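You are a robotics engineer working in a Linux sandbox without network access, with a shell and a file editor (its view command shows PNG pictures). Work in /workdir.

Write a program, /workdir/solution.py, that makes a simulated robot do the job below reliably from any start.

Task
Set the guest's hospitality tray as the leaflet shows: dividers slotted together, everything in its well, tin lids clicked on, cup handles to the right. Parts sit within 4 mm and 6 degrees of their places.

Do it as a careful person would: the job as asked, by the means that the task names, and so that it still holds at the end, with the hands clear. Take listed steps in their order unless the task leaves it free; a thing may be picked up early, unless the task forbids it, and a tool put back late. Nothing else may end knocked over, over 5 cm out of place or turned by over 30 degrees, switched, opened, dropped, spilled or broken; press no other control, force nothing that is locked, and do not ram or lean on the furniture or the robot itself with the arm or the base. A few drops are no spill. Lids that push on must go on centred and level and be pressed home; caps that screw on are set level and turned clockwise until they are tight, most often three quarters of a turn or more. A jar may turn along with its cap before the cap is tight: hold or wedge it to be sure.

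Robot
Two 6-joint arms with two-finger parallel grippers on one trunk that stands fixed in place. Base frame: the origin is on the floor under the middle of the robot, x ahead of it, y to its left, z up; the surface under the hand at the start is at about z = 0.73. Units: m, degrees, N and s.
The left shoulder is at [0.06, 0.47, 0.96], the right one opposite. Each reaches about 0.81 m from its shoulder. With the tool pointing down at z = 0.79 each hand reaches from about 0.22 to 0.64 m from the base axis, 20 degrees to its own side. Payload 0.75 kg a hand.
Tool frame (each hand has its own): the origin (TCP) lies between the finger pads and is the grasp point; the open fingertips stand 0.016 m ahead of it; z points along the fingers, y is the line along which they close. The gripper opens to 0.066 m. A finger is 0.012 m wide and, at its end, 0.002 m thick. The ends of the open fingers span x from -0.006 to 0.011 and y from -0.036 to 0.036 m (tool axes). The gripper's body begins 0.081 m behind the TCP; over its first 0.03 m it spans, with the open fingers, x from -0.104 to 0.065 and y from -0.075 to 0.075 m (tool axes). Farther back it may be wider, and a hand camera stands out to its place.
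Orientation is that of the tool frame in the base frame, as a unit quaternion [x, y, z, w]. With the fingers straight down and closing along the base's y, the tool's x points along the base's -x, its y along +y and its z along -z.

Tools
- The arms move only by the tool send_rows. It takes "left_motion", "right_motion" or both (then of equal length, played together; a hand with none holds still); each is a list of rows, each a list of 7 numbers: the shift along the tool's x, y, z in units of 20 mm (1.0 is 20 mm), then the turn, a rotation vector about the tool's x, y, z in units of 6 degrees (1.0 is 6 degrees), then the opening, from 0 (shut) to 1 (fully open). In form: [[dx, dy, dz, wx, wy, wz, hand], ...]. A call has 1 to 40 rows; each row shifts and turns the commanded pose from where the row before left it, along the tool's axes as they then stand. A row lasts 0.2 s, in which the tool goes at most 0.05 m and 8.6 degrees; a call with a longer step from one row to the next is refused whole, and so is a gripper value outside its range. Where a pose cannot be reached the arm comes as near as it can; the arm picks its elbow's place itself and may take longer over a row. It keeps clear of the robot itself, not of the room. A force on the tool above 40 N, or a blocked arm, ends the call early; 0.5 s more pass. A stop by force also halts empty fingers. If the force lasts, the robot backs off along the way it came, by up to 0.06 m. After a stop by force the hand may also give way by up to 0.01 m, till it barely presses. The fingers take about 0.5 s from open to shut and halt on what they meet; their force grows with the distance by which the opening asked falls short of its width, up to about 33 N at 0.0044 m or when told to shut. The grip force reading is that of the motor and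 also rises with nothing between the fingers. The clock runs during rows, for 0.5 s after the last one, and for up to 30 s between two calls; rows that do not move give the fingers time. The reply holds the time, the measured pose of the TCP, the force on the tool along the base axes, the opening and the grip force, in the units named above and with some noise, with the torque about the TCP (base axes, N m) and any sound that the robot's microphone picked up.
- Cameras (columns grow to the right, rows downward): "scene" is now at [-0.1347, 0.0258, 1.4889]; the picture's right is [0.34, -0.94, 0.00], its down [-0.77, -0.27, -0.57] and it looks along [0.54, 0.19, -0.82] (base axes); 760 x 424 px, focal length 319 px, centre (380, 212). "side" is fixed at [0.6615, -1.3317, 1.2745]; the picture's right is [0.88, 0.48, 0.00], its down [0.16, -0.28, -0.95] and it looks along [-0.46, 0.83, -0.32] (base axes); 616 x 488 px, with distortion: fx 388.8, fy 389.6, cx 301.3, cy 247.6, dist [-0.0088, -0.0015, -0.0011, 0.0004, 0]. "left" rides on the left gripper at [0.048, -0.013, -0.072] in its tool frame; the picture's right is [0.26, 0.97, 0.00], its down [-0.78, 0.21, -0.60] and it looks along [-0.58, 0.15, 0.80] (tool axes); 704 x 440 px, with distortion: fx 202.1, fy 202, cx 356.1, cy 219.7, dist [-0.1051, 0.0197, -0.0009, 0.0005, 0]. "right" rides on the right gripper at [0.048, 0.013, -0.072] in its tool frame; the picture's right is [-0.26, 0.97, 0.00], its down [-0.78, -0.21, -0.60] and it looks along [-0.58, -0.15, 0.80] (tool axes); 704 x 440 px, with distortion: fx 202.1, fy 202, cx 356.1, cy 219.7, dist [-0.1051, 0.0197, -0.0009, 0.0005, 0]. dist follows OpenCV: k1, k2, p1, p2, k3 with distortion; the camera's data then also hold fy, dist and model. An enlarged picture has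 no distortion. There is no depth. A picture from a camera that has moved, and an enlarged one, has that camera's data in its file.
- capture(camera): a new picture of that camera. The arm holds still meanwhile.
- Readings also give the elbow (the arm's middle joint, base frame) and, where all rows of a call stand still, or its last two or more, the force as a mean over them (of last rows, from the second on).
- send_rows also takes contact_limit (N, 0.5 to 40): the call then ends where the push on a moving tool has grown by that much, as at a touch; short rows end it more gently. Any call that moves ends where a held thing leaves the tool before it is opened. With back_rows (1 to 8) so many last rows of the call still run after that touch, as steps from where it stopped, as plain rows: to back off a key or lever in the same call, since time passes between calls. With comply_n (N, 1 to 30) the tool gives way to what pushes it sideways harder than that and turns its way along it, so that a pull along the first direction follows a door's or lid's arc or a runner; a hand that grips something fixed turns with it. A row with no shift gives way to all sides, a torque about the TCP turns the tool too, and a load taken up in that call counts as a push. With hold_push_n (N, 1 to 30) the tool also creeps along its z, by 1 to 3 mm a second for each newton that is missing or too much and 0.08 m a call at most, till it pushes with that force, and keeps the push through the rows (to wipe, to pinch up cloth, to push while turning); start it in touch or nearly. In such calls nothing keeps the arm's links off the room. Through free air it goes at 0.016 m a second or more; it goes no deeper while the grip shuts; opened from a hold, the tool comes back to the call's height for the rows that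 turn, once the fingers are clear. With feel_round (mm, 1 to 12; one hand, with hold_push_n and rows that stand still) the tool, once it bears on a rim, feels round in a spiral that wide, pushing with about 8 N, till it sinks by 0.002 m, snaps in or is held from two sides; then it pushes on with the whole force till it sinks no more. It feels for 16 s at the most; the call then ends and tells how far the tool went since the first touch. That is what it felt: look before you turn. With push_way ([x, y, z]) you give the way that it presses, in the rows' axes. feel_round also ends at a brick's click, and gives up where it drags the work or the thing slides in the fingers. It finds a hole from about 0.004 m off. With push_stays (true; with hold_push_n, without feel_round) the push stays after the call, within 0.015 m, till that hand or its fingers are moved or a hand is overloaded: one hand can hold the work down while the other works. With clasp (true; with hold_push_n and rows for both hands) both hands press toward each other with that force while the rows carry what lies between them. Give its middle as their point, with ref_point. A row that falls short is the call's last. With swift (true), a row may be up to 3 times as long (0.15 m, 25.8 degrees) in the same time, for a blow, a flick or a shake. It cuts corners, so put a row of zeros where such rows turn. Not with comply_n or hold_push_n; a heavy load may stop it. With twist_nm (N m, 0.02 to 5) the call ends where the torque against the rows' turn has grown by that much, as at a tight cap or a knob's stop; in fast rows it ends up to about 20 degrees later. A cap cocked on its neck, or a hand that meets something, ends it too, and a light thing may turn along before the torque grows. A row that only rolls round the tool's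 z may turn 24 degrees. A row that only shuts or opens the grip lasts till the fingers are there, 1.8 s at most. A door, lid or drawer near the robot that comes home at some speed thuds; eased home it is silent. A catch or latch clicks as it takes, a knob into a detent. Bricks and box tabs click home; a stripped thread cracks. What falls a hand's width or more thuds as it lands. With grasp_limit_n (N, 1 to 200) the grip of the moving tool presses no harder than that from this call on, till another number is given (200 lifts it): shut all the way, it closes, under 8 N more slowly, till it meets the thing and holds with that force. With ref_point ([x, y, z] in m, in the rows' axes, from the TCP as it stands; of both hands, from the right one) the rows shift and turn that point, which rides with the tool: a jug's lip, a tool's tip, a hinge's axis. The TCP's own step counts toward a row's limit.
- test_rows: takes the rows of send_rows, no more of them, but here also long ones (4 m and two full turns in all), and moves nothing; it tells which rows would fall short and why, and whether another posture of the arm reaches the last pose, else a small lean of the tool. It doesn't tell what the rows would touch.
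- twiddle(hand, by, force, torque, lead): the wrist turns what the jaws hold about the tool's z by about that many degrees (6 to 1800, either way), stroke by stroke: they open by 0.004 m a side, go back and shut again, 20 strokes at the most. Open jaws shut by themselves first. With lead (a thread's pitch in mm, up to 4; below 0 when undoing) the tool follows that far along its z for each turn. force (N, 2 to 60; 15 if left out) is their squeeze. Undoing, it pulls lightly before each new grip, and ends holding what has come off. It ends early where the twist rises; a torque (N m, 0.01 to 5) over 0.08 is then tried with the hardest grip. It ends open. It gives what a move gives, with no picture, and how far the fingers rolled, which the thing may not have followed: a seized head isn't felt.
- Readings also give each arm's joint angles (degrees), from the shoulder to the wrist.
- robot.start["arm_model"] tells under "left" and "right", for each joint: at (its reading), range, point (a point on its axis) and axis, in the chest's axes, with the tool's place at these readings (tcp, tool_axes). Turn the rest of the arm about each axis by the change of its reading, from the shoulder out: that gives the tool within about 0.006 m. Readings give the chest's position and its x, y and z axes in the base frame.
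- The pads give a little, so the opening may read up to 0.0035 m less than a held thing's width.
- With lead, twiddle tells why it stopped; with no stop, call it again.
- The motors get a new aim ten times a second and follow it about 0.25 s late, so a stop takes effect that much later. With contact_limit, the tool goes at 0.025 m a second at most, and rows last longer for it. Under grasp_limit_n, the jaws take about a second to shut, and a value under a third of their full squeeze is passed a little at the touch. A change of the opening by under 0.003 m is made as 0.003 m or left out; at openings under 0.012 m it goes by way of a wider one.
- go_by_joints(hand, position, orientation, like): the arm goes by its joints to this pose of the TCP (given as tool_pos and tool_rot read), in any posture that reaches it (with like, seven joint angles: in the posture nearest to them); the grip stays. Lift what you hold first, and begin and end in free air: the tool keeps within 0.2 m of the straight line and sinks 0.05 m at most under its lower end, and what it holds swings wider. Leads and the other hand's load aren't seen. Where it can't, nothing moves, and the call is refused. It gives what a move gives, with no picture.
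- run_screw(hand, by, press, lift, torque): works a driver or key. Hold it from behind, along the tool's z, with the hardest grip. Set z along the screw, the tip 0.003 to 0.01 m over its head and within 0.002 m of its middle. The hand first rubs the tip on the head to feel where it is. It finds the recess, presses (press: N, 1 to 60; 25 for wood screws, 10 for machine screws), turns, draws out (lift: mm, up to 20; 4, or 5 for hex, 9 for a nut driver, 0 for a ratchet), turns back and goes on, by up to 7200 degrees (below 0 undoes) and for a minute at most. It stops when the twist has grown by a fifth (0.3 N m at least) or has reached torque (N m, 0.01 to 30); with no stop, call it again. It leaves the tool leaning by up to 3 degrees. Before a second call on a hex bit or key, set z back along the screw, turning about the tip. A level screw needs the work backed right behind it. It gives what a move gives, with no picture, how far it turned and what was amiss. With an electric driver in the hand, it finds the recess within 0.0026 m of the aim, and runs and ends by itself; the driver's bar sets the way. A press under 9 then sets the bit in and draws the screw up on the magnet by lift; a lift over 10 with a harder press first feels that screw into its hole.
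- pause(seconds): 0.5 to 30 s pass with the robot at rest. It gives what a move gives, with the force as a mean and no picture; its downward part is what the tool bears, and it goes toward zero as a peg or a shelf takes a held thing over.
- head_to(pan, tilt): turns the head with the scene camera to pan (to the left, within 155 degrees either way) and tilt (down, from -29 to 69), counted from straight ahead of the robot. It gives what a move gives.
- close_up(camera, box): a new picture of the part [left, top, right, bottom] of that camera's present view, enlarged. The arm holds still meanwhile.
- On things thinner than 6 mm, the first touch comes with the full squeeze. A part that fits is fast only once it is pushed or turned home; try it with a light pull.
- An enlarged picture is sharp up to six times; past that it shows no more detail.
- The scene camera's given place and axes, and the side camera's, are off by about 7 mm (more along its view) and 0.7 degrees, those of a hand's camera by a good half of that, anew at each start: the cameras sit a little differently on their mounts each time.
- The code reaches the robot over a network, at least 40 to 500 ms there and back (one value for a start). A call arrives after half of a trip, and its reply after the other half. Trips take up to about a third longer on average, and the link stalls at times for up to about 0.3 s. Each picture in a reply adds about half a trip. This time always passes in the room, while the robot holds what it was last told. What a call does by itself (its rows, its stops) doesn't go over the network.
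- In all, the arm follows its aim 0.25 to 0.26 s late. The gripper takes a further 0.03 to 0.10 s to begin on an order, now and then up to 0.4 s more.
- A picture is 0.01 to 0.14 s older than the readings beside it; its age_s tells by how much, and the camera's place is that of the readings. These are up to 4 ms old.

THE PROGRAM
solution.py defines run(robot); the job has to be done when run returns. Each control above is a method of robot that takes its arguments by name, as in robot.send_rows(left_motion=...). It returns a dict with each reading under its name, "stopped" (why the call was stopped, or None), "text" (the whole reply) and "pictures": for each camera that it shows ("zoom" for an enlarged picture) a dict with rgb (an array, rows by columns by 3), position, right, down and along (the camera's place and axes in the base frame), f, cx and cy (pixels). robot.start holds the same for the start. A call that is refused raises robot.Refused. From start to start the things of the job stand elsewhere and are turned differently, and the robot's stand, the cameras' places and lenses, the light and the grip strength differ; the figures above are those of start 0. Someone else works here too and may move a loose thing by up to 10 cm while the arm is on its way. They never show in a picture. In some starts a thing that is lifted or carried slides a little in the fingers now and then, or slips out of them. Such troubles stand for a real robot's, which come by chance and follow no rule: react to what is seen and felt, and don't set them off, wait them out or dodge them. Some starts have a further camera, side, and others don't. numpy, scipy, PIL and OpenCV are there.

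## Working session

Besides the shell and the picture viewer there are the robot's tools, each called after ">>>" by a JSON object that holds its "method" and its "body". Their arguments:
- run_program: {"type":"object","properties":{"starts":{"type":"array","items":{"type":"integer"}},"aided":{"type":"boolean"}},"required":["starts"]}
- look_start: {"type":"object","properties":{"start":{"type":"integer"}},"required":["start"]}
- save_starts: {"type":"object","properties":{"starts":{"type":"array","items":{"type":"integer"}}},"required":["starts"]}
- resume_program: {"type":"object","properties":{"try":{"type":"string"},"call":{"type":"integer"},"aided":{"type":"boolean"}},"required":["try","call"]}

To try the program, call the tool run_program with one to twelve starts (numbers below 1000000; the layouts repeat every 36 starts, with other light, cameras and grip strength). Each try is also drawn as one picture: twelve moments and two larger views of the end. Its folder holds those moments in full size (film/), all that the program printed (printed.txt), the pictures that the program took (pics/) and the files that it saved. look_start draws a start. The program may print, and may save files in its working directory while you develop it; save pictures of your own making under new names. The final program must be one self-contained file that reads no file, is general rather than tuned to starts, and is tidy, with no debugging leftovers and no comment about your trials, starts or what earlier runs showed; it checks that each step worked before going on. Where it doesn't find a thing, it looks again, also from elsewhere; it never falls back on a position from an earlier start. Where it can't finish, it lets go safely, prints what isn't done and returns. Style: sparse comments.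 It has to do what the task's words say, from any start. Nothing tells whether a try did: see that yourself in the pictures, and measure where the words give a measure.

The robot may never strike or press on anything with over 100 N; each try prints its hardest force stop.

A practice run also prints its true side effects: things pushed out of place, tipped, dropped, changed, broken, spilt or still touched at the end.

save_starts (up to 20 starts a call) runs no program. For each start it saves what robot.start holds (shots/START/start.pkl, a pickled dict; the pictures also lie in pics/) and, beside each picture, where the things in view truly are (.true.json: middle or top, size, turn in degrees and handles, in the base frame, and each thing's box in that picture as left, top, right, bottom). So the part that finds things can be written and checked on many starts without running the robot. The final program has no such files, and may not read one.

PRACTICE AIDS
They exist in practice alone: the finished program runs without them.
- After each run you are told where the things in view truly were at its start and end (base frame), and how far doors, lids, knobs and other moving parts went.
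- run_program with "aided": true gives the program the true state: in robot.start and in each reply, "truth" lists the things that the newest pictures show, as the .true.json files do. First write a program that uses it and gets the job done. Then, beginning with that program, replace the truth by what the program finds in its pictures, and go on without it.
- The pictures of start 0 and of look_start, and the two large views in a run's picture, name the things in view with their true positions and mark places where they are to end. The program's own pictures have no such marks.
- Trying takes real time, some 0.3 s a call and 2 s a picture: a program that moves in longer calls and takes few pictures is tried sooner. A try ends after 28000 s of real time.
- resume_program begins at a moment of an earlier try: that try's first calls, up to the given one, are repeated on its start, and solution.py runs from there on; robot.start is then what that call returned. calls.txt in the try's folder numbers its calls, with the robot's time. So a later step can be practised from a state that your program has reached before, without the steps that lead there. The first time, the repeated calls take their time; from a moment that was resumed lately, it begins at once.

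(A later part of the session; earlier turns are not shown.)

View /workdir/view/a.png

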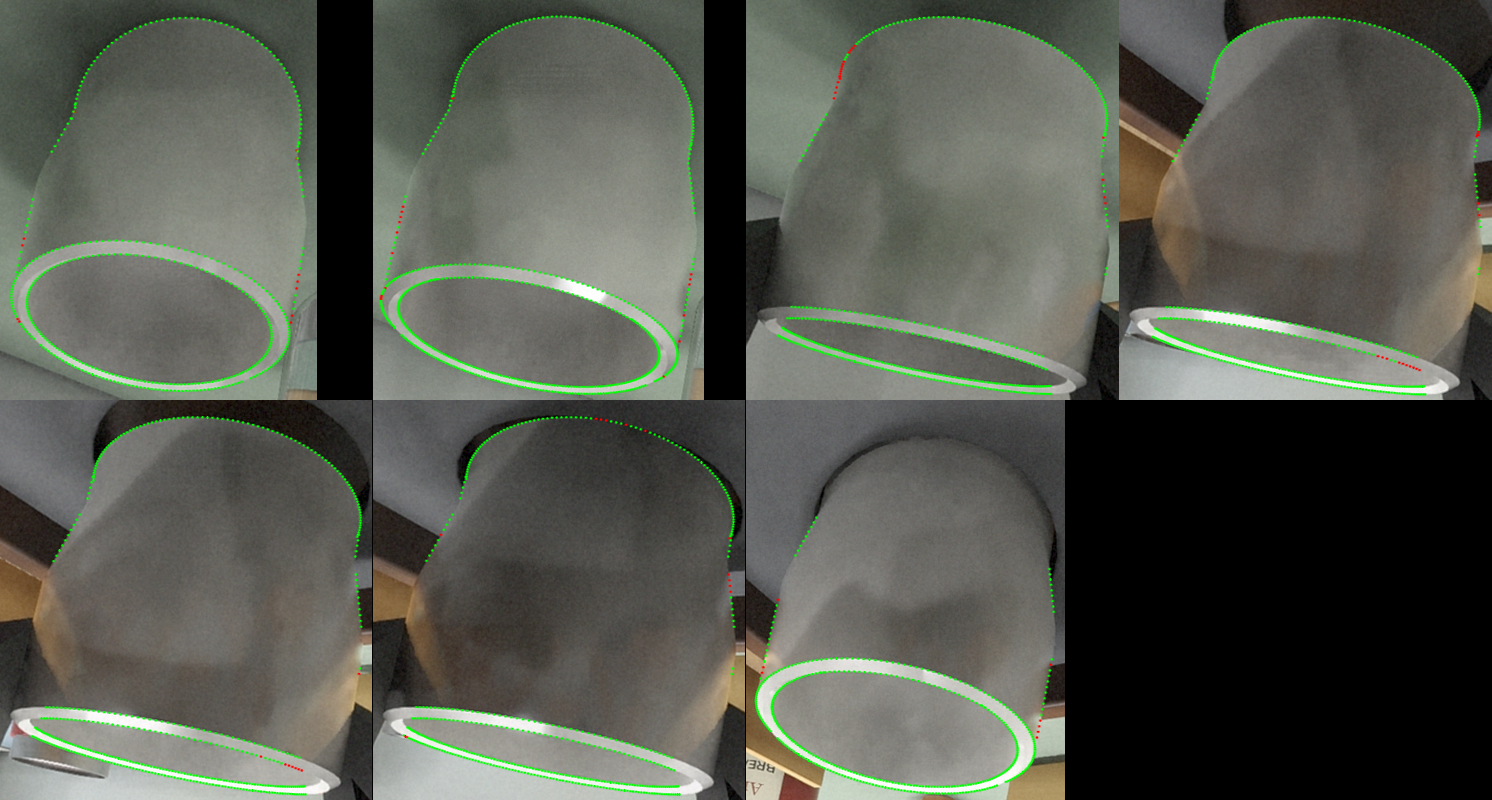

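```bash
cd /workdir && wc -l src/* dev/* tools/* && cat src/10_geom* src/20_view*
```

```text
    98 src/10_geom.py
   230 src/20_view.py
   248 src/30_shapes.py
    61 src/35_kinds.py
   387 src/40_arm.py
   229 src/50_find.py
   174 src/60_plan.py
   147 src/70_world.py
   407 src/80_job.py
    12 dev/collect.py
    88 dev/common.py
    21 dev/lash.py
    32 dev/lid.py
    16 dev/rep.py
    33 dev/saucer.py
    20 dev/some.py
    10 dev/survey.py
    25 dev/views.py
     3 tools/build.sh
    28 tools/cam.py
    10 tools/fits.py
    35 tools/kin.py
    41 tools/lib.py
    17 tools/mont.py
     3 tools/out.sh
    15 tools/plot.py
     2 tools/some.sh
    11 tools/truth.py
    18 tools/views.py
  2421 total
import contextlib
import copy

import cv2
import numpy as np
from scipy.linalg import block_diag
from scipy.spatial.transform import Rotation

MM = 0.001
DEG = np.pi / 180
UP = np.array([0.0, 0.0, 1.0])
TABLE = 0.73
MIDDLE = np.array([0.45, 0.0, TABLE])
SPAN = 0.066


def pose(p=(0, 0, 0), R=None):
    T = np.eye(4)
    T[:3, 3] = p
    if R is not None:
        T[:3, :3] = R
    return T


def rot(v):
    return cv2.Rodrigues(np.asarray(v, float))[0]


def rotvec(R):
    return Rotation.from_matrix(R).as_rotvec()


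def flat(x, y, z, yaw=0.0):
    return pose((x, y, z), rot((0, 0, yaw)))


def inv(T):
    return pose(-T[:3, :3].T @ T[:3, 3], T[:3, :3].T)


def apply(T, P):
    return np.asarray(P, float) @ T[:3, :3].T + T[:3, 3]


def nudge(T, d):
    """T shifted by d[:3] and turned about its own origin by d[3:], both in the outer frame's axes."""
    return pose(T[:3, 3] + d[:3], rot(d[3:]) @ T[:3, :3])


def gap(A, B):
    """The nudge that takes B to A."""
    return np.r_[A[:3, 3] - B[:3, 3], rotvec(A[:3, :3] @ B[:3, :3].T)]


def raised(T, dz):
    return pose(T[:3, 3] + UP * dz, T[:3, :3])


def yaw_of(T):
    return np.arctan2(T[1, 0], T[0, 0])


def tilt_of(T):
    return np.arccos(np.clip(abs(T[2, 2]), 0, 1))


def wrap(a, period=2 * np.pi):
    return (a + period / 2) % period - period / 2


def unit(v):
    v = np.asarray(v, float)
    return v / np.maximum(np.linalg.norm(v, axis=-1, keepdims=True), 1e-12)


def norm(v):
    return float(np.linalg.norm(v))


def skew(v):
    return np.array([[0, -v[2], v[1]], [v[2], 0, -v[0]], [-v[1], v[0], 0.0]])


def square(M):
    u, _, v = np.linalg.svd(M)
    return u @ v


def spread(shift, turn):
    """Covariance of a nudge from its deviations in mm and degrees (one number or three each)."""
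    return np.diag(np.r_[np.ones(3) * shift * MM, np.ones(3) * turn * DEG] ** 2 + 1e-14)


def carry(lever):
    """Takes a nudge about one point to the same motion about a point that lies `lever` from it."""
    A = np.eye(6)
    A[:3, 3:] = -skew(lever)
    return A


class View:
    """A picture with its camera model and its edge images."""

    def __init__(self, pic):
        self.rgb = np.ascontiguousarray(pic["rgb"])
        self.h, self.w = self.rgb.shape[:2]
        self.f = np.array([pic["f"], pic.get("fy", pic["f"])], float)
        self.c = np.array([pic["cx"], pic["cy"]], float) - 0.5
        self.dist = np.array(pic["dist"], float) if pic.get("dist") is not None else None
        self.told = pose(pic["position"], square(np.array([pic["right"], pic["down"], pic["along"]], float).T))
        self.T = self.told
        self.blind = np.zeros((self.h, self.w), np.uint8)
        self.grad = None
        self.maps = {}

    def pixels(self, P):
        """Points in the camera's frame to pixels."""
        z = np.maximum(P[..., 2:], 1e-3)
        xy = P[..., :2] / z
        if self.dist is not None:
            k1, k2, p1, p2, k3 = self.dist
            xy = xy * np.minimum(1, 3.2 / np.maximum(np.linalg.norm(xy, axis=-1, keepdims=True), 1e-9))
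            x, y = xy[..., 0], xy[..., 1]
            r = x * x + y * y
            g = 1 + r * (k1 + r * (k2 + r * k3))
            xy = np.stack([x * g + 2 * p1 * x * y + p2 * (r + 2 * x * x), y * g + p1 * (r + 2 * y * y) + 2 * p2 * x * y], -1)
        return xy * self.f + self.c

    def project(self, P):
        return self.pixels(apply(inv(self.T), P))

    def rays(self, uv):
        """Pixels to directions in the camera's frame."""
        want = (np.asarray(uv, float) - self.c) / self.f
        d = np.concatenate([want, np.ones(want.shape[:-1] + (1,))], -1)
        if self.dist is not None:
            for _ in range(25):
                d[..., :2] += 0.9 * (want - (self.pixels(d) - self.c) / self.f)
        return d

    def on_plane(self, uv, z):
        d = self.rays(uv) @ self.T[:3, :3].T
        return self.T[:3, 3] + d * ((z - self.T[2, 3]) / np.minimum(d[..., 2:], -1e-6))

    def inside(self, uv, margin=2):
        return (uv[..., 0] >= margin) & (uv[..., 0] < self.w - 1 - margin) & (uv[..., 1] >= margin) & (uv[..., 1] < self.h - 1 - margin)

    def clear(self, uv, mask=None, margin=3):
        """Which pixels are in the picture and not hidden."""
        ok = self.inside(uv, margin)
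        u, v = np.where(ok[..., None], np.rint(uv), 0).astype(int).reshape(-1, 2).T
        return ok & ((self.blind if mask is None else mask)[v, u] == 0).reshape(ok.shape)

    def box(self, uv, margin, most=4.0):
        """The part of the picture to enlarge in order to see these pixels."""
        lo, hi = (np.clip(v, 0, (self.w, self.h)) for v in (uv.min(0) - margin, uv.max(0) + margin))
        size = np.array([self.w, self.h])
        half = size / 2 * np.clip(((hi - lo) / size).max(), 1 / most, 1)
        middle = np.clip((lo + hi) / 2, half, size - half)
        return [int(v) for v in (*(middle - half), *(middle + half))]

    def part(self, P, margin):
        """The part of the picture around points given in the camera's frame."""
        uv = self.pixels(P)
        lo = np.clip(uv.min(0) - margin, 0, (self.w - 24, self.h - 24)).astype(int)
        hi = np.clip(uv.max(0) + margin, lo + 24, (self.w, self.h)).astype(int)
        part = copy.copy(self)
        part.rgb, part.blind = (np.ascontiguousarray(a[lo[1]:hi[1], lo[0]:hi[0]]) for a in (self.rgb, self.blind))
        part.c, (part.w, part.h), part.grad, part.maps = self.c - lo, hi - lo, None, {}
        return part

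    def cover(self, mask, P, grow=0):
        """Paints the hull of points (camera frame) into a mask."""
        P = P[P[:, 2] > 0.004]
        if len(P) < 3:
            return
        hull = cv2.convexHull(np.clip(self.pixels(P), -4000, 4000).astype(np.int32))
        cv2.fillConvexPoly(mask, hull, 1)
        if grow > 0:
            cv2.polylines(mask, [hull], True, 1, 2 * int(grow) + 1)

    def gradients(self):
        if self.grad is None:
            x = np.sqrt(self.rgb.astype(np.float32) + 6) * 16
            mix = np.array([[0.33, 0.4, 0.27], [0.9, -0.9, 0], [0.4, 0.4, -0.8]], np.float32)
            x = cv2.GaussianBlur(cv2.transform(x, mix), (0, 0), 0.8)
            self.grad = [cv2.Scharr(x, cv2.CV_32F, 1, 0, scale=1 / 32), cv2.Scharr(x, cv2.CV_32F, 0, 1, scale=1 / 32)]
            self.noise = max(0.35, float(np.median(np.linalg.norm(self.grad[0][::3, ::3], axis=-1))))
        return self.grad

    def edge_maps(self, blur):
        """How much of an edge there is near each pixel, for eight directions."""
        if 0 not in self.maps:
            gx, gy = self.gradients()
            xx, xy, yy = (cv2.GaussianBlur((a * b).sum(-1), (0, 0), 0.8) for a, b in ((gx, gx), (gx, gy), (gy, gy)))
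            maps = []
            for a in np.arange(8) * np.pi / 8:
                c, s = np.float32(np.cos(a)), np.float32(np.sin(a))
                along = np.sqrt(np.maximum(c * c * xx + 2 * c * s * xy + s * s * yy, 0))
                across = np.sqrt(np.maximum(s * s * xx - 2 * c * s * xy + c * c * yy, 0))
                e = np.maximum(along - 1.7 * across - 0.5 * self.noise, 0)
                maps.append(e / (e + 2.0 * self.noise + 1.0))
            self.maps[0] = maps
        if blur not in self.maps:
            k = np.ones((2 * int(blur * 0.6) + 1,) * 2, np.uint8)
            self.maps[blur] = np.array([cv2.GaussianBlur(cv2.dilate(m, k), (0, 0), blur * 0.7) for m in self.maps[0]])
        return self.maps[blur]

    def edges(self, uv, n, reach):
        """Offset along n from each pixel to the edge that best matches it, and that edge's weight."""
        gx, gy = self.gradients()
        s = np.arange(-reach - 0.5, reach + 0.6, 0.5)
        t = np.stack([-n[:, 1], n[:, 0]], -1)
        nx, ny = n[:, 0, None, None], n[:, 1, None, None]
        ax = ay = 0
        for k in (-1.3, 0, 1.3):
            at = (uv[:, None] + k * t[:, None] + s[None, :, None] * n[:, None]).astype(np.float32)
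            ax = ax + cv2.remap(gx, at, None, cv2.INTER_CUBIC, borderMode=cv2.BORDER_REPLICATE) / 3
            ay = ay + cv2.remap(gy, at, None, cv2.INTER_CUBIC, borderMode=cv2.BORDER_REPLICATE) / 3
        e = np.linalg.norm(ax * nx + ay * ny, axis=-1)
        across = np.linalg.norm(ay * nx - ax * ny, axis=-1)[:, 1:-1]
        lo, mid, hi = e[:, :-2], e[:, 1:-1], e[:, 2:]
        peak = (mid >= lo) & (mid > hi) & (mid > 1.5 * self.noise) & (across < 0.55 * mid + 0.3 * self.noise)
        strength = mid / (mid + 3 * self.noise + 2)
        score = peak * strength ** 2 * np.exp(-(s[1:-1] / (0.8 * reach)) ** 2)
        i, j = np.arange(len(uv)), score.argmax(1)
        curve = np.minimum(lo[i, j] - 2 * mid[i, j] + hi[i, j], -1e-6)
        offset = s[j + 1] + np.clip(0.25 * (lo[i, j] - hi[i, j]) / curve, -0.3, 0.3)
        return offset, (score[i, j] > 0) * strength[i, j]


class Fit:
    """Where a shape is, in a frame of the caller's choice, with its covariance and how well it matched."""

    def __init__(self, T, cov, info, match, count, rms):
        self.T, self.cov, self.info, self.match, self.count, self.rms = T, cov, info, match, count, rms

    def good(self, match=0.55, count=25):
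        return self.match >= match and self.count >= count


def sample(shape, T, view, C, mask, step):
    """The visible edge points of a shape at T for a camera at C: pixels, normals, and their change with a nudge."""
    to_cam = inv(C) @ T
    P, t = shape.outline(inv(to_cam)[:3, 3], step)
    Pc = apply(to_cam, P)
    uv = view.pixels(Pc)
    ok = view.clear(uv, mask) & (Pc[:, 2] > 0.01)
    P, t, Pc, uv = P[ok], t[ok] @ to_cam[:3, :3].T, Pc[ok], uv[ok]
    D = np.stack([view.pixels(Pc + 1e-5 * C[k, :3]) - uv for k in range(3)], -1) / 1e-5
    d = unit(view.pixels(Pc + 1e-5 * t) - uv)
    J = np.concatenate([D, np.cross((P @ T[:3, :3].T)[:, None], D)], -1)
    return uv, np.stack([-d[:, 1], d[:, 0]], -1), J


def step_for(shape, T, view, C, pixels):
    return max(0.4 * MM, pixels * max(norm(T[:3, 3] - C[:3, 3]), 0.07) / view.f[0], shape.size / 150)


def search(shape, T, cov, view, C, mask, keep=3):
    """Coarse search for the poses within cov that lie on most edges."""
    rng = np.random.default_rng(1)
    uv, n, J = sample(shape, T, view, C, mask, step_for(shape, T, view, C, 4))
    if len(uv) < 10:
        return [T]
    pick = rng.permutation(len(uv))[:220]
    uv, n, J = uv[pick], n[pick], J[pick]
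    way = np.rint(np.arctan2(n[:, 1], n[:, 0]) / (np.pi / 8)).astype(int) % 8
    L = np.linalg.cholesky(cov)
    B = (J @ L).reshape(-1, 6)
    size, axes = np.linalg.eigh(B.T @ B / len(uv))
    size = np.sqrt(np.maximum(size, 1e-9))
    L, B = L @ axes, (B @ axes).astype(np.float32)

    def score(x, blur):
        p = uv.astype(np.float32) + (x.astype(np.float32) @ B.T).reshape(len(x), -1, 2) + 0.5
        u, v = np.clip(p[..., 0], 0, view.w - 1).astype(np.int32), np.clip(p[..., 1], 0, view.h - 1).astype(np.int32)
        return view.edge_maps(blur)[way, v, u].mean(1) - 0.006 * (x * x).sum(1)

    x = rng.normal(size=(3000, 6)) * np.where(size > 0.4 * size.max(), 1.4, 0.7)
    seeds = None
    for blur in [b for b in (8, 4, 2) if b < size.max() * 0.7] + [1]:
        for _ in range(2):
            order = np.argsort(-score(x, blur))
            seeds = x[order[:1]]
            for i in order[1:400]:
                if len(seeds) < 12 and np.linalg.norm((seeds - x[i]) * size, axis=1).min() > 1.5 * blur:
                    seeds = np.vstack([seeds, x[i]])
            x = np.repeat(seeds, 1500 // len(seeds), 0)
            x = np.vstack([seeds, x + rng.normal(size=x.shape) * np.minimum(0.6 * blur / size, 0.6) * rng.random((len(x), 1))])
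    far = [s for i, s in enumerate(seeds) if all(norm((s - o) * size) > 3 for o in seeds[:i])]
    return [nudge(T, L @ s) for s in far[:keep]]


def refine(shape, T, prior, cov, sights, reaches=(5, 3, 2, 2)):
    """Pulls a shape's edges onto those of one or more pictures; sights are (view, camera pose, mask)."""
    P = np.linalg.inv(cov)
    for reach in reaches:
        A, r, w = [], [], []
        for view, C, mask in sights:
            uv, n, J = sample(shape, T, view, C, mask, step_for(shape, T, view, C, 3))
            if len(uv):
                offset, weight = view.edges(uv, n, reach)
                A.append(np.einsum("ni,nij->nj", n, J))
                r.append(offset)
                w.append(weight)
        if not A:
            return Fit(prior, cov, np.zeros((6, 6)), 0.0, 0, 9.0)
        A, r, w = np.vstack(A), np.concatenate(r), np.concatenate(w)
        # Neighbouring edge points share their errors, so many of them count for less than their number.
        worth = 1 / (0.25 * (2 + len(r) / 40))
        d, off = np.zeros(6), gap(T, prior)
        for scale in (0.6, 0.4, 0.3, 0.25, 0.25):
            k = w / (1 + ((r - A @ d) / (scale * reach)) ** 2) ** 2 * worth
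            info = A.T @ (A * k[:, None])
            d = np.linalg.solve(info + P, A.T @ (k * r) - P @ off)
        T = nudge(T, d)
    left = np.abs(r - A @ d)
    hit = (w > 0) & (left < 1.0)
    rms = float(np.sqrt(np.mean(left[hit] ** 2))) if hit.any() else 9.0
    return Fit(T, np.linalg.inv(info + P), info, float(hit.mean()), int(hit.sum()), rms)


def locate(shape, prior, cov, sights, keep=3):
    """Search in the first picture, then refine in all."""
    P = np.linalg.inv(cov)
    fits = [refine(shape, T, prior, cov, sights) for T in search(shape, prior, cov, *sights[0], keep=keep)]
    return max(fits, key=lambda f: f.match - 0.003 * gap(f.T, prior) @ P @ gap(f.T, prior))
```

```bash
cd /workdir && cat src/30_shapes* src/35_kinds*
```

```text
# Shapes give the edges that an eye would see. Their measures are in mm, each in its own frame with z up from its foot.
FLOOR, FOAM, RIM, POSTS = 7.55, 14.0, 24.5, 26.0
INNER, OUTER = (172.5, 102.5), (180.0, 110.0)
BLOCK = ((87.1, -99.8, FOAM), (170.2, -3.65, 24.0))
CROSSING, GROOVE = (82.05, 14.3), 2.57
WELLS = {
    "mild capsule": [(107.1, -77.7, 13.54), (149.1, -77.7, 13.54)],
    "strong capsule": [(107.1, -23.7, 13.54), (149.1, -23.7, 13.54)],
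    "milk": [(-46.0, -7.75, 13.65), (-46.0, -82.75, 13.65)],
    "green tin": [(-13.0, 59.25, 24.8)],
    "red tin": [(48.0, 59.25, 24.8)],
    "sugar bowl": [(128.0, 59.25, 25.0)],
    "saucer": [(-116.0, -44.75, 29.0), (24.0, -44.75, 29.0)],
    "bottle": [(-140.0, 59.25, 27.78), (-76.0, 59.25, 27.78)],
}


def ring(r, z, step, x=0.0, y=0.0):
    """Points of a level circle, their tangents and their outward directions."""
    a = np.linspace(0, 2 * np.pi, max(12, int(2 * np.pi * r / step)), endpoint=False)
    out = np.stack([np.cos(a), np.sin(a), 0 * a], -1)
    return out * r + (x, y, z), np.cross(UP, out), out


def line(a, b, step):
    a, b = np.array(a, float), np.array(b, float)
    n = max(1, int(norm(b - a) / step))
    return a + (b - a) * ((np.arange(n) + 0.5) / n)[:, None], np.tile(unit(b - a), (n, 1))


def joined(parts):
    return np.vstack([p[0] for p in parts]), np.vstack([p[1] for p in parts])


def towards(P, eye, z):
    """Where the sight lines from P to the eye pass height z."""
    return P + (eye - P) * (z - P[:, 2:]) / np.maximum(eye[2] - P[:, 2:], 1e-3)


def behind_box(P, eye, lo, hi):
    d = eye - P
    d = np.where(np.abs(d) < 1e-9, 1e-9, d)
    a, b = (np.array(lo) - P) / d, (np.array(hi) - P) / d
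    enter, leave = np.minimum(a, b).max(1), np.maximum(a, b).min(1)
    return (enter < leave) & (leave > 0) & (enter < 1)


def corners(lo, hi):
    return np.array([(x, y, z) for x in (lo[0], hi[0]) for y in (lo[1], hi[1]) for z in (lo[2], hi[2])], float)


class Shape:
    level = -1.0

    def outline(self, eye, step):
        P, t = self.edges(eye / MM, step / MM)
        P = P * MM
        return P[P[:, 2] > self.level], t[P[:, 2] > self.level]

    def sunk_to(self, level):
        """The same shape without the edges that a well hides."""
        shape = copy.copy(self)
        shape.level = level + 0.7 * MM if level > 0.7 * MM else -1.0
        return shape


class TrayShape(Shape):
    """x runs to the guest's right and y away from the guest."""

    size, height = 360 * MM, POSTS * MM
    skin = np.array([(x, y, z) for x in np.linspace(-180, 180, 19) for y in np.linspace(-110, 110, 12) for z in (0, POSTS)]) * MM
    hulls = []

    def edges(self, eye, step):
        (ix, iy), (gx, gy), ((x0, y0, _), (x1, y1, top)) = INNER, CROSSING, BLOCK
        parts, rim = [], []
        for kind, wells in WELLS.items():
            mouth, bottom = (top, FOAM) if "capsule" in kind else (FOAM, FLOOR)
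            for x, y, r in wells:
                P, t, _ = ring(r, bottom, step, x, y)
                ok = np.linalg.norm(towards(P, eye, mouth)[:, :2] - (x, y), axis=1) < r - 0.3
                (parts if mouth == FOAM else rim).extend([ring(r, mouth, step, x, y), (P[ok], t[ok])])
        for s in (-1, 1):
            parts += [line((a, gy + s * GROOVE, FOAM), (b, gy + s * GROOVE, FOAM), step) for a, b in ((8 - ix, gx - 4), (gx + 4, ix - 8))]
            parts += [line((gx + s * GROOVE, a, FOAM), (gx + s * GROOVE, b, FOAM), step) for a, b in ((-iy, gy - 4), (gy + 4, iy))]
            parts += [line((-ix, s * iy, FOAM), (gx, s * iy, FOAM), step), line((s * ix, gy + 12, FOAM), (s * ix, iy, FOAM), step)]
        parts.append(line((-ix, -iy, FOAM), (-ix, gy - 12, FOAM), step))
        P, t = joined(parts)
        ok = ~behind_box(P, eye, (x0 - 1, y0 - 1, FOAM), (x1 + 1, y1 + 1, top))
        block = [(x0, y0, top), (x1, y0, top), (x1, y1, top), (x0, y1, top)]
        P, t = joined([(P[ok], t[ok])] + rim + [line(block[i - 1], block[i], step) for i in range(4)])
        ok = (np.abs(towards(P, eye, RIM)[:, :2]) < np.array(INNER) - 0.5).all(1)
        parts = [(P[ok], t[ok])]
        ox, oy, oz = OUTER[0] - 0.4, OUTER[1] - 0.5, RIM + 0.45
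        for s in (-1, 1):
            parts += [line((-ix, s * iy, RIM), (ix, s * iy, RIM), step), line((s * ix, -iy, RIM), (s * ix, iy, RIM), step)]
            if s * eye[1] < oy:
                parts.append(line((-ox, s * oy, oz), (ox, s * oy, oz), step))
            if s * eye[0] < ox:
                parts.append(line((s * ox, -oy, oz), (s * ox, oy, oz), step))
        return joined(parts)


class Turned(Shape):
    """A round thing: its outer profile, the circles and flanks that show as edges, circles seen through a mouth, and a ridged lip."""

    def __init__(self, profile, circles, flanks=(), sunk=(), lip=None):
        self.profile = np.array(profile, float)
        self.circles = [(*c, 0, 0)[:4] for c in circles]
        self.flanks, self.sunk, self.lip = flanks, sunk, lip
        self.radius, self.height = self.profile.max(0) * MM
        self.size = max(2 * self.radius, self.height)
        self.levels = np.unique(np.r_[np.linspace(0, self.profile[-1, 1], 14), self.profile[:, 1]])
        self.skin = np.vstack([ring(r, z, min(r * 0.4, 10))[0] for r, z in self.profile]) * MM
        self.hulls = [self.skin]
        wide = self.levels[self.width(self.levels) > 0.62 * self.radius / MM].max()
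        self.tiers = [(0, self.radius, wide * MM), (0, self.width(self.levels[self.levels > wide]).max(initial=0) * MM, self.height)]

    def width(self, z):
        return np.interp(z, self.profile[:, 1], self.profile[:, 0])

    def hides(self, P, eye):
        rise = eye[2] - P[:, 2:]
        s = (self.levels - P[:, 2:]) / np.where(np.abs(rise) < 1e-3, 1e-3, rise)
        Q = P[:, None, :2] + s[..., None] * (eye[:2] - P[:, None, :2])
        return ((s > 1e-6) & (s < 1) & (np.linalg.norm(Q, axis=-1) < self.width(self.levels) - 0.25)).any(1)

    def edges(self, eye, step):
        parts = []
        for r, z, round_r, round_z in self.circles:
            P, t, out = ring(r, z, step)
            facing = ((eye - P) * out).sum(1)
            # Seen from near by, a rounded edge is sharp only where it is the outline.
            ok = ~self.hides(P, eye) & ((facing * round_z <= 0) | (step > 1.4 * round_r))
            a = np.arctan2(np.abs(facing), abs(eye[2] - z))[:, None]
            parts.append(((P + out * round_r * (np.cos(a) - 1) + UP * round_z * (np.sin(a) - 1))[ok], t[ok]))
        far, way = np.hypot(*eye[:2]), np.arctan2(eye[1], eye[0])
        for z0, z1 in self.flanks:
            n = max(2, int((z1 - z0) / step / 1.3))
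            z = z0 + (z1 - z0) * (np.arange(n) + 0.5) / n
            r, slope = self.width(z), (self.width(z + 0.3) - self.width(z - 0.3)) / 0.6
            c = (r + slope * (eye[2] - z)) / max(far, 1e-3)
            z, r, slope, c = (v[np.abs(c) < 0.95] for v in (z, r, slope, c))
            for side in (-1, 1):
                a = way + side * np.arccos(c)
                P = np.stack([r * np.cos(a), r * np.sin(a), z], -1)
                ok = ~self.hides(P, eye)
                parts.append((P[ok], unit(np.cross(np.stack([np.cos(a), np.sin(a), -slope], -1), eye - P))[ok]))
        for r, z, mouth, top in self.sunk:
            P, t, _ = ring(r, z, step)
            ok = (np.linalg.norm(towards(P, eye, top)[:, :2], axis=1) < mouth - 0.3) & (eye[2] > top)
            parts.append((P[ok], t[ok]))
        if self.lip:
            r, z, half, crest = self.lip
            P, t, out = ring(r, z, step)
            facing = ((eye - P) * out).sum(1)
            for side in (-1, 1):
                behind_crest = -side * facing * crest > (eye[2] - z) * half
                ok = (eye[2] > z + 2) | (facing > 0)
                parts.append(((P + np.where(behind_crest[:, None], UP * crest, out * side * half))[ok], t[ok]))
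        return joined(parts)


class Cup(Turned):
    """A round thing with a handle, a bent rod on the side of x."""

    HANDLE = np.array([(28.6, 0, 45.65), (39.1, 0, 45.4), (43.3, 0, 42.1), (43.3, 0, 26.5), (38.5, 0, 24.3), (26.5, 0, 20.35)])
    ROD = 3.13

    def __init__(self, *arguments):
        super().__init__(*arguments)
        rod = np.vstack([self.HANDLE + self.ROD * d for d in np.vstack([np.eye(3), -np.eye(3)])]) * MM
        self.hulls, self.skin = [self.skin, rod], np.vstack([self.skin, rod])
        self.tiers += [(x * MM, 6 * MM, 51 * MM) for x in (33, 39, 45)]

    def handle(self, eye, step):
        P, t = joined([line(a, b, step / 1.5) for a, b in zip(self.HANDLE, self.HANDLE[1:])])
        side = unit(np.cross(t, eye - P)) * self.ROD
        E, t = np.vstack([P + side, P - side]), np.vstack([t, t])
        sight = unit(eye - E)
        apart = np.linalg.norm(np.cross(P[None] - E[:, None], sight[:, None]), axis=-1).min(1)
        ok = ~self.hides(E, eye) & (apart > 0.85 * self.ROD)
        return E[ok], t[ok]

    def edges(self, eye, step):
        return joined([super().edges(eye, step), self.handle(eye, step)])


class Divider(Shape):
    """A board along x with a slot from its upper or lower edge; it may stand in a holder (length, width, height)."""

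    def __init__(self, length, slot, slot_up, holder=None):
        self.size, self.radius, self.height = length * MM, length / 2 * MM, 34 * MM
        self.slot, self.slot_up = slot, slot_up
        half, a, b = length / 2, slot - GROOVE, slot + GROOVE
        notch = [(b, 34), (b, 17), (a, 17), (a, 34)] if slot_up else [(b, 0), (b, 17), (a, 17), (a, 0)]
        face = [(half, 0), (half, 34), *notch, (-half, 34), (-half, 0)] if slot_up else [(half, 34), (half, 0), *notch, (-half, 0), (-half, 34)]
        self.lines = [((p[0], y, p[1]), (q[0], y, q[1])) for y in (-2, 2) for p, q in zip(face, face[1:] + face[:1])]
        self.lines += [((x, -2, z), (x, 2, z)) for x, z in face]
        bridge = (0, 17) if slot_up else (17, 34)
        self.boxes = [((-half, -2, 0), (a, 2, 34)), ((b, -2, 0), (half, 2, 34)), ((-half, -2, bridge[0]), (half, 2, bridge[1]))]
        self.hulls = [corners((-half, -2, 0), (half, 2, 34)) * MM]
        self.skin = np.array([(x, y, z) for x in np.linspace(-half, half, 24) for y in (-2, 2) for z in (0, 34)]) * MM
        if holder:
            x, y, z = holder[0] / 2, holder[1] / 2, holder[2]
            self.boxes.append(((-x, -y, -4), (x, y, z)))

    def notch(self):
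        """The same board with only its slot's edges."""
        part = copy.copy(self)
        part.lines, part.size = [(a, b) for a, b in self.lines if max(abs(a[0] - self.slot), abs(b[0] - self.slot)) < 4], 20 * MM
        return part

    def edges(self, eye, step):
        # Edges across the length are few, so they are sampled more closely.
        P, t = joined([line(a, b, step if a[0] != b[0] else step / 3) for a, b in self.lines])
        ok = ~np.any([behind_box(P, eye, np.add(lo, 0.02), np.subtract(hi, 0.02)) for lo, hi in self.boxes], 0)
        return P[ok], t[ok]


class Sheet(Shape):
    """The leaflet: it rises along z from the middle of its lower edge, and x points behind it."""

    size, height, half, lean = 420 * MM, 297 * MM, 210 * MM, 27 * DEG
    skin = corners((0, -half, 0), (0, half, height))

    def edges(self, eye, step):
        y, z = self.half / MM, self.height / MM
        return joined([line((0, -y, 0), (0, y, 0), step), line((0, -y, 0), (0, -y, z), step), line((0, y, 0), (0, y, z), step)])


class Fingers(Shape):
    """The fingers in the tool's frame."""

    size = 30 * MM
    BULK = [(7.8, 0, 16.7), (-1.7, 0, 16.3), (-13, 3, -15), (7.8, 2.4, 16.7), (12.9, 12.8, -8), (-24, 5, -55), (9, 30, -27),
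            (19, 32, -40), (21, 33, -49), (15, 34, -56), (-17, 6, -60)]

    def __init__(self, opening):
        self.half = opening / 2 / MM
        self.hulls = [(np.array(self.BULK) + (0, self.half, 0)) * (1, s, 1) * MM for s in (-1, 1)]

    def edges(self, eye, step):
        a, b, c, d, e = np.array([(7.79, 0.26, 16.73), (-1.71, 0.08, 16.32), (-12.99, 3.21, -15), (12.88, 12.79, -8), (7.79, 2.39, 16.73)]) + (0, self.half, 0)
        return joined([line((p + (q - p) * 0.1) * (1, s, 1), (p + (q - p) * 0.92) * (1, s, 1), norm(q - p) / n)
                       for s in (-1, 1) for p, q, n in ((a, b, 12), (b, c, 24), (e, d, 24))])


class Kind:
    """A sort of part: its shape, a ring (radius, height) that shows its colour, and its grip (height, width, force)."""

    def __init__(self, name, shape, ring=None, colour=None, grip=None, loose=1.0):
        self.name, self.shape, self.ring, self.colour, self.loose = name, shape, ring, colour, loose * MM
        self.round = type(shape) is Turned
        if grip:
            self.grip_height, self.grip_width, self.grip_force = grip[0] * MM, grip[1] * MM, grip[2]


def portion(foot, waist, top, height):
    rings, flange = [(r, height) for r in (top, 11.27, 9.97, 4.47)], height - 1.7
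    return Turned([(foot, 0), (waist, flange - 0.01), (16.02, flange), (16.02, height)], [(foot, 0.8), (16.02, flange), *rings], [(2, flange - 2)])


CAPSULE, MILK = portion(11.45, 12.88, 16.02, 28.75), portion(12.4, 14.18, 15.5, 26.6)
TIN = Turned([(24.07, 0), (24.07, 49.7), (22.53, 50.05), (22.53, 59.75)],
             [(24.07, 1), (24.07, 49.7), (22.53, 50.07), (22.53, 59.75, 2.2, 2.2), (21.38, 59.751)], [(2, 48), (52, 57)])
LID = Turned([(24.03, 0), (24.03, 14.87)], [(24.03, 0), (24.03, 14.87, 1.76, 1.76)], [(1, 13)])
BOWL = Turned([(24.14, 0), (24.2, 9), (26.7, 16), (27.3, 28), (28.1, 45.7)], [(24.14, 0.9), (24.98, 45.7), (28.1, 45.7)], [(2, 8)], [(21.03, 4.7, 24.98, 45.7)])
BOWL_LID = Turned([(23, 0), (23, 6.3), (28.07, 6.31), (28.07, 9.26), (6.7, 13.3), (7.5, 27.6)],
                  [(7.5, 27.6, 2.7, 2.7), (28.07, 6.32), (28.07, 9.26, 1.2, 1.2)], [(15, 25)])
SAUCER = Turned([(28, 0), (28, 7), (53.3, 18), (53.3, 19.7)], [(53.3, 18), (53.3, 19.7)], [], [(22.35, 11.7, 53.3, 19.7), (20.9, 7.7, 22.35, 11.7)])
CUP_LINES = ([(18.7, 0), (20.55, 5), (24.86, 11), (26.8, 20), (29, 35), (29.44, 56)], [(18.7, 0), (26.32, 56), (29.44, 56)],
             [(6, 54)], [(16.73, 5.7, 26.32, 56)])
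CUP = Cup(*CUP_LINES)
BODIES = {CUP: Turned(*CUP_LINES)}
BOTTLE = Turned([(27.4, 0), (27.4, 95), (22.5, 115), (13, 130), (13, 139.39), (15.55, 139.4), (15.55, 156.3)],
                [(27.4, 0, 4.4, -4.4), (27.4, 36.2), (27.4, 44.9), (27.4, 78.2), (15.55, 139.4), (15.55, 156.3, 2.4, 2.4)], [(5, 128), (140, 153)])
WHITE, BLUE, WOOD = (0.0, 0.02), (-0.42, -0.58), (0.25, 0.47)
KINDS = {kind.name: kind for kind in [
    Kind("tray", TrayShape()),
    Kind("long divider", Divider(342, CROSSING[0], True), grip=(27, 4, 40), loose=0.55),
    Kind("short divider", Divider(202, CROSSING[1], False), grip=(27, 4, 40), loose=0.55),
    Kind("mild capsule", CAPSULE, (13.6, 28.75), (0.45, 0.62), (25, 32, 14), 2.0),
    Kind("strong capsule", CAPSULE, (13.6, 28.75), (0.35, -0.5), (25, 32, 14), 2.0),
    Kind("milk", MILK, (13.3, 26.6), BLUE, (23, 32, 14), 1.3),
    Kind("green tin", TIN, (24.07, 45), (-0.45, -0.05), (42, 48, 25), 0.9),
    Kind("red tin", TIN, (24.07, 45), (0.6, 0.35), (42, 48, 25), 0.9),
    Kind("sugar bowl", BOWL, (26.4, 45.7), WHITE, (38, 56, 25), 1.1),
    Kind("green lid", LID, (15, 14.87), (-0.55, -0.05), (11.5, 48, 20), 0.8),
    Kind("red lid", LID, (15, 14.87), (0.72, 0.35), (11.5, 48, 20), 0.8),
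    Kind("sugar lid", BOWL_LID, (22, 10.2), WHITE, (23, 15, 25), 1.8),
    Kind("saucer", SAUCER, (42, 19.7), WHITE, (18, 3.3, 30), 1.0),
    Kind("cup", CUP, (28, 56), WHITE, (46, 59, 25), 2.0),
    Kind("bottle", BOTTLE, (9, 156.3), BLUE, (149, 31, 40), 0.7)]}
HOLDERS = {"long divider": (220, 35, 10), "short divider": (130, 35, 10)}


class Thing:
    """A part as far as it is known; `seat` is its place on the tray once it is there."""

    def __init__(self, kind, T, cov, shape=None):
        self.kind, self.T, self.cov, self.shape = kind, T, cov, shape or kind.shape
        self.seat, self.hidden = None, 0.0

    @property
    def middle(self):
        return apply(self.T, (0, 0, self.shape.height / 2))
```

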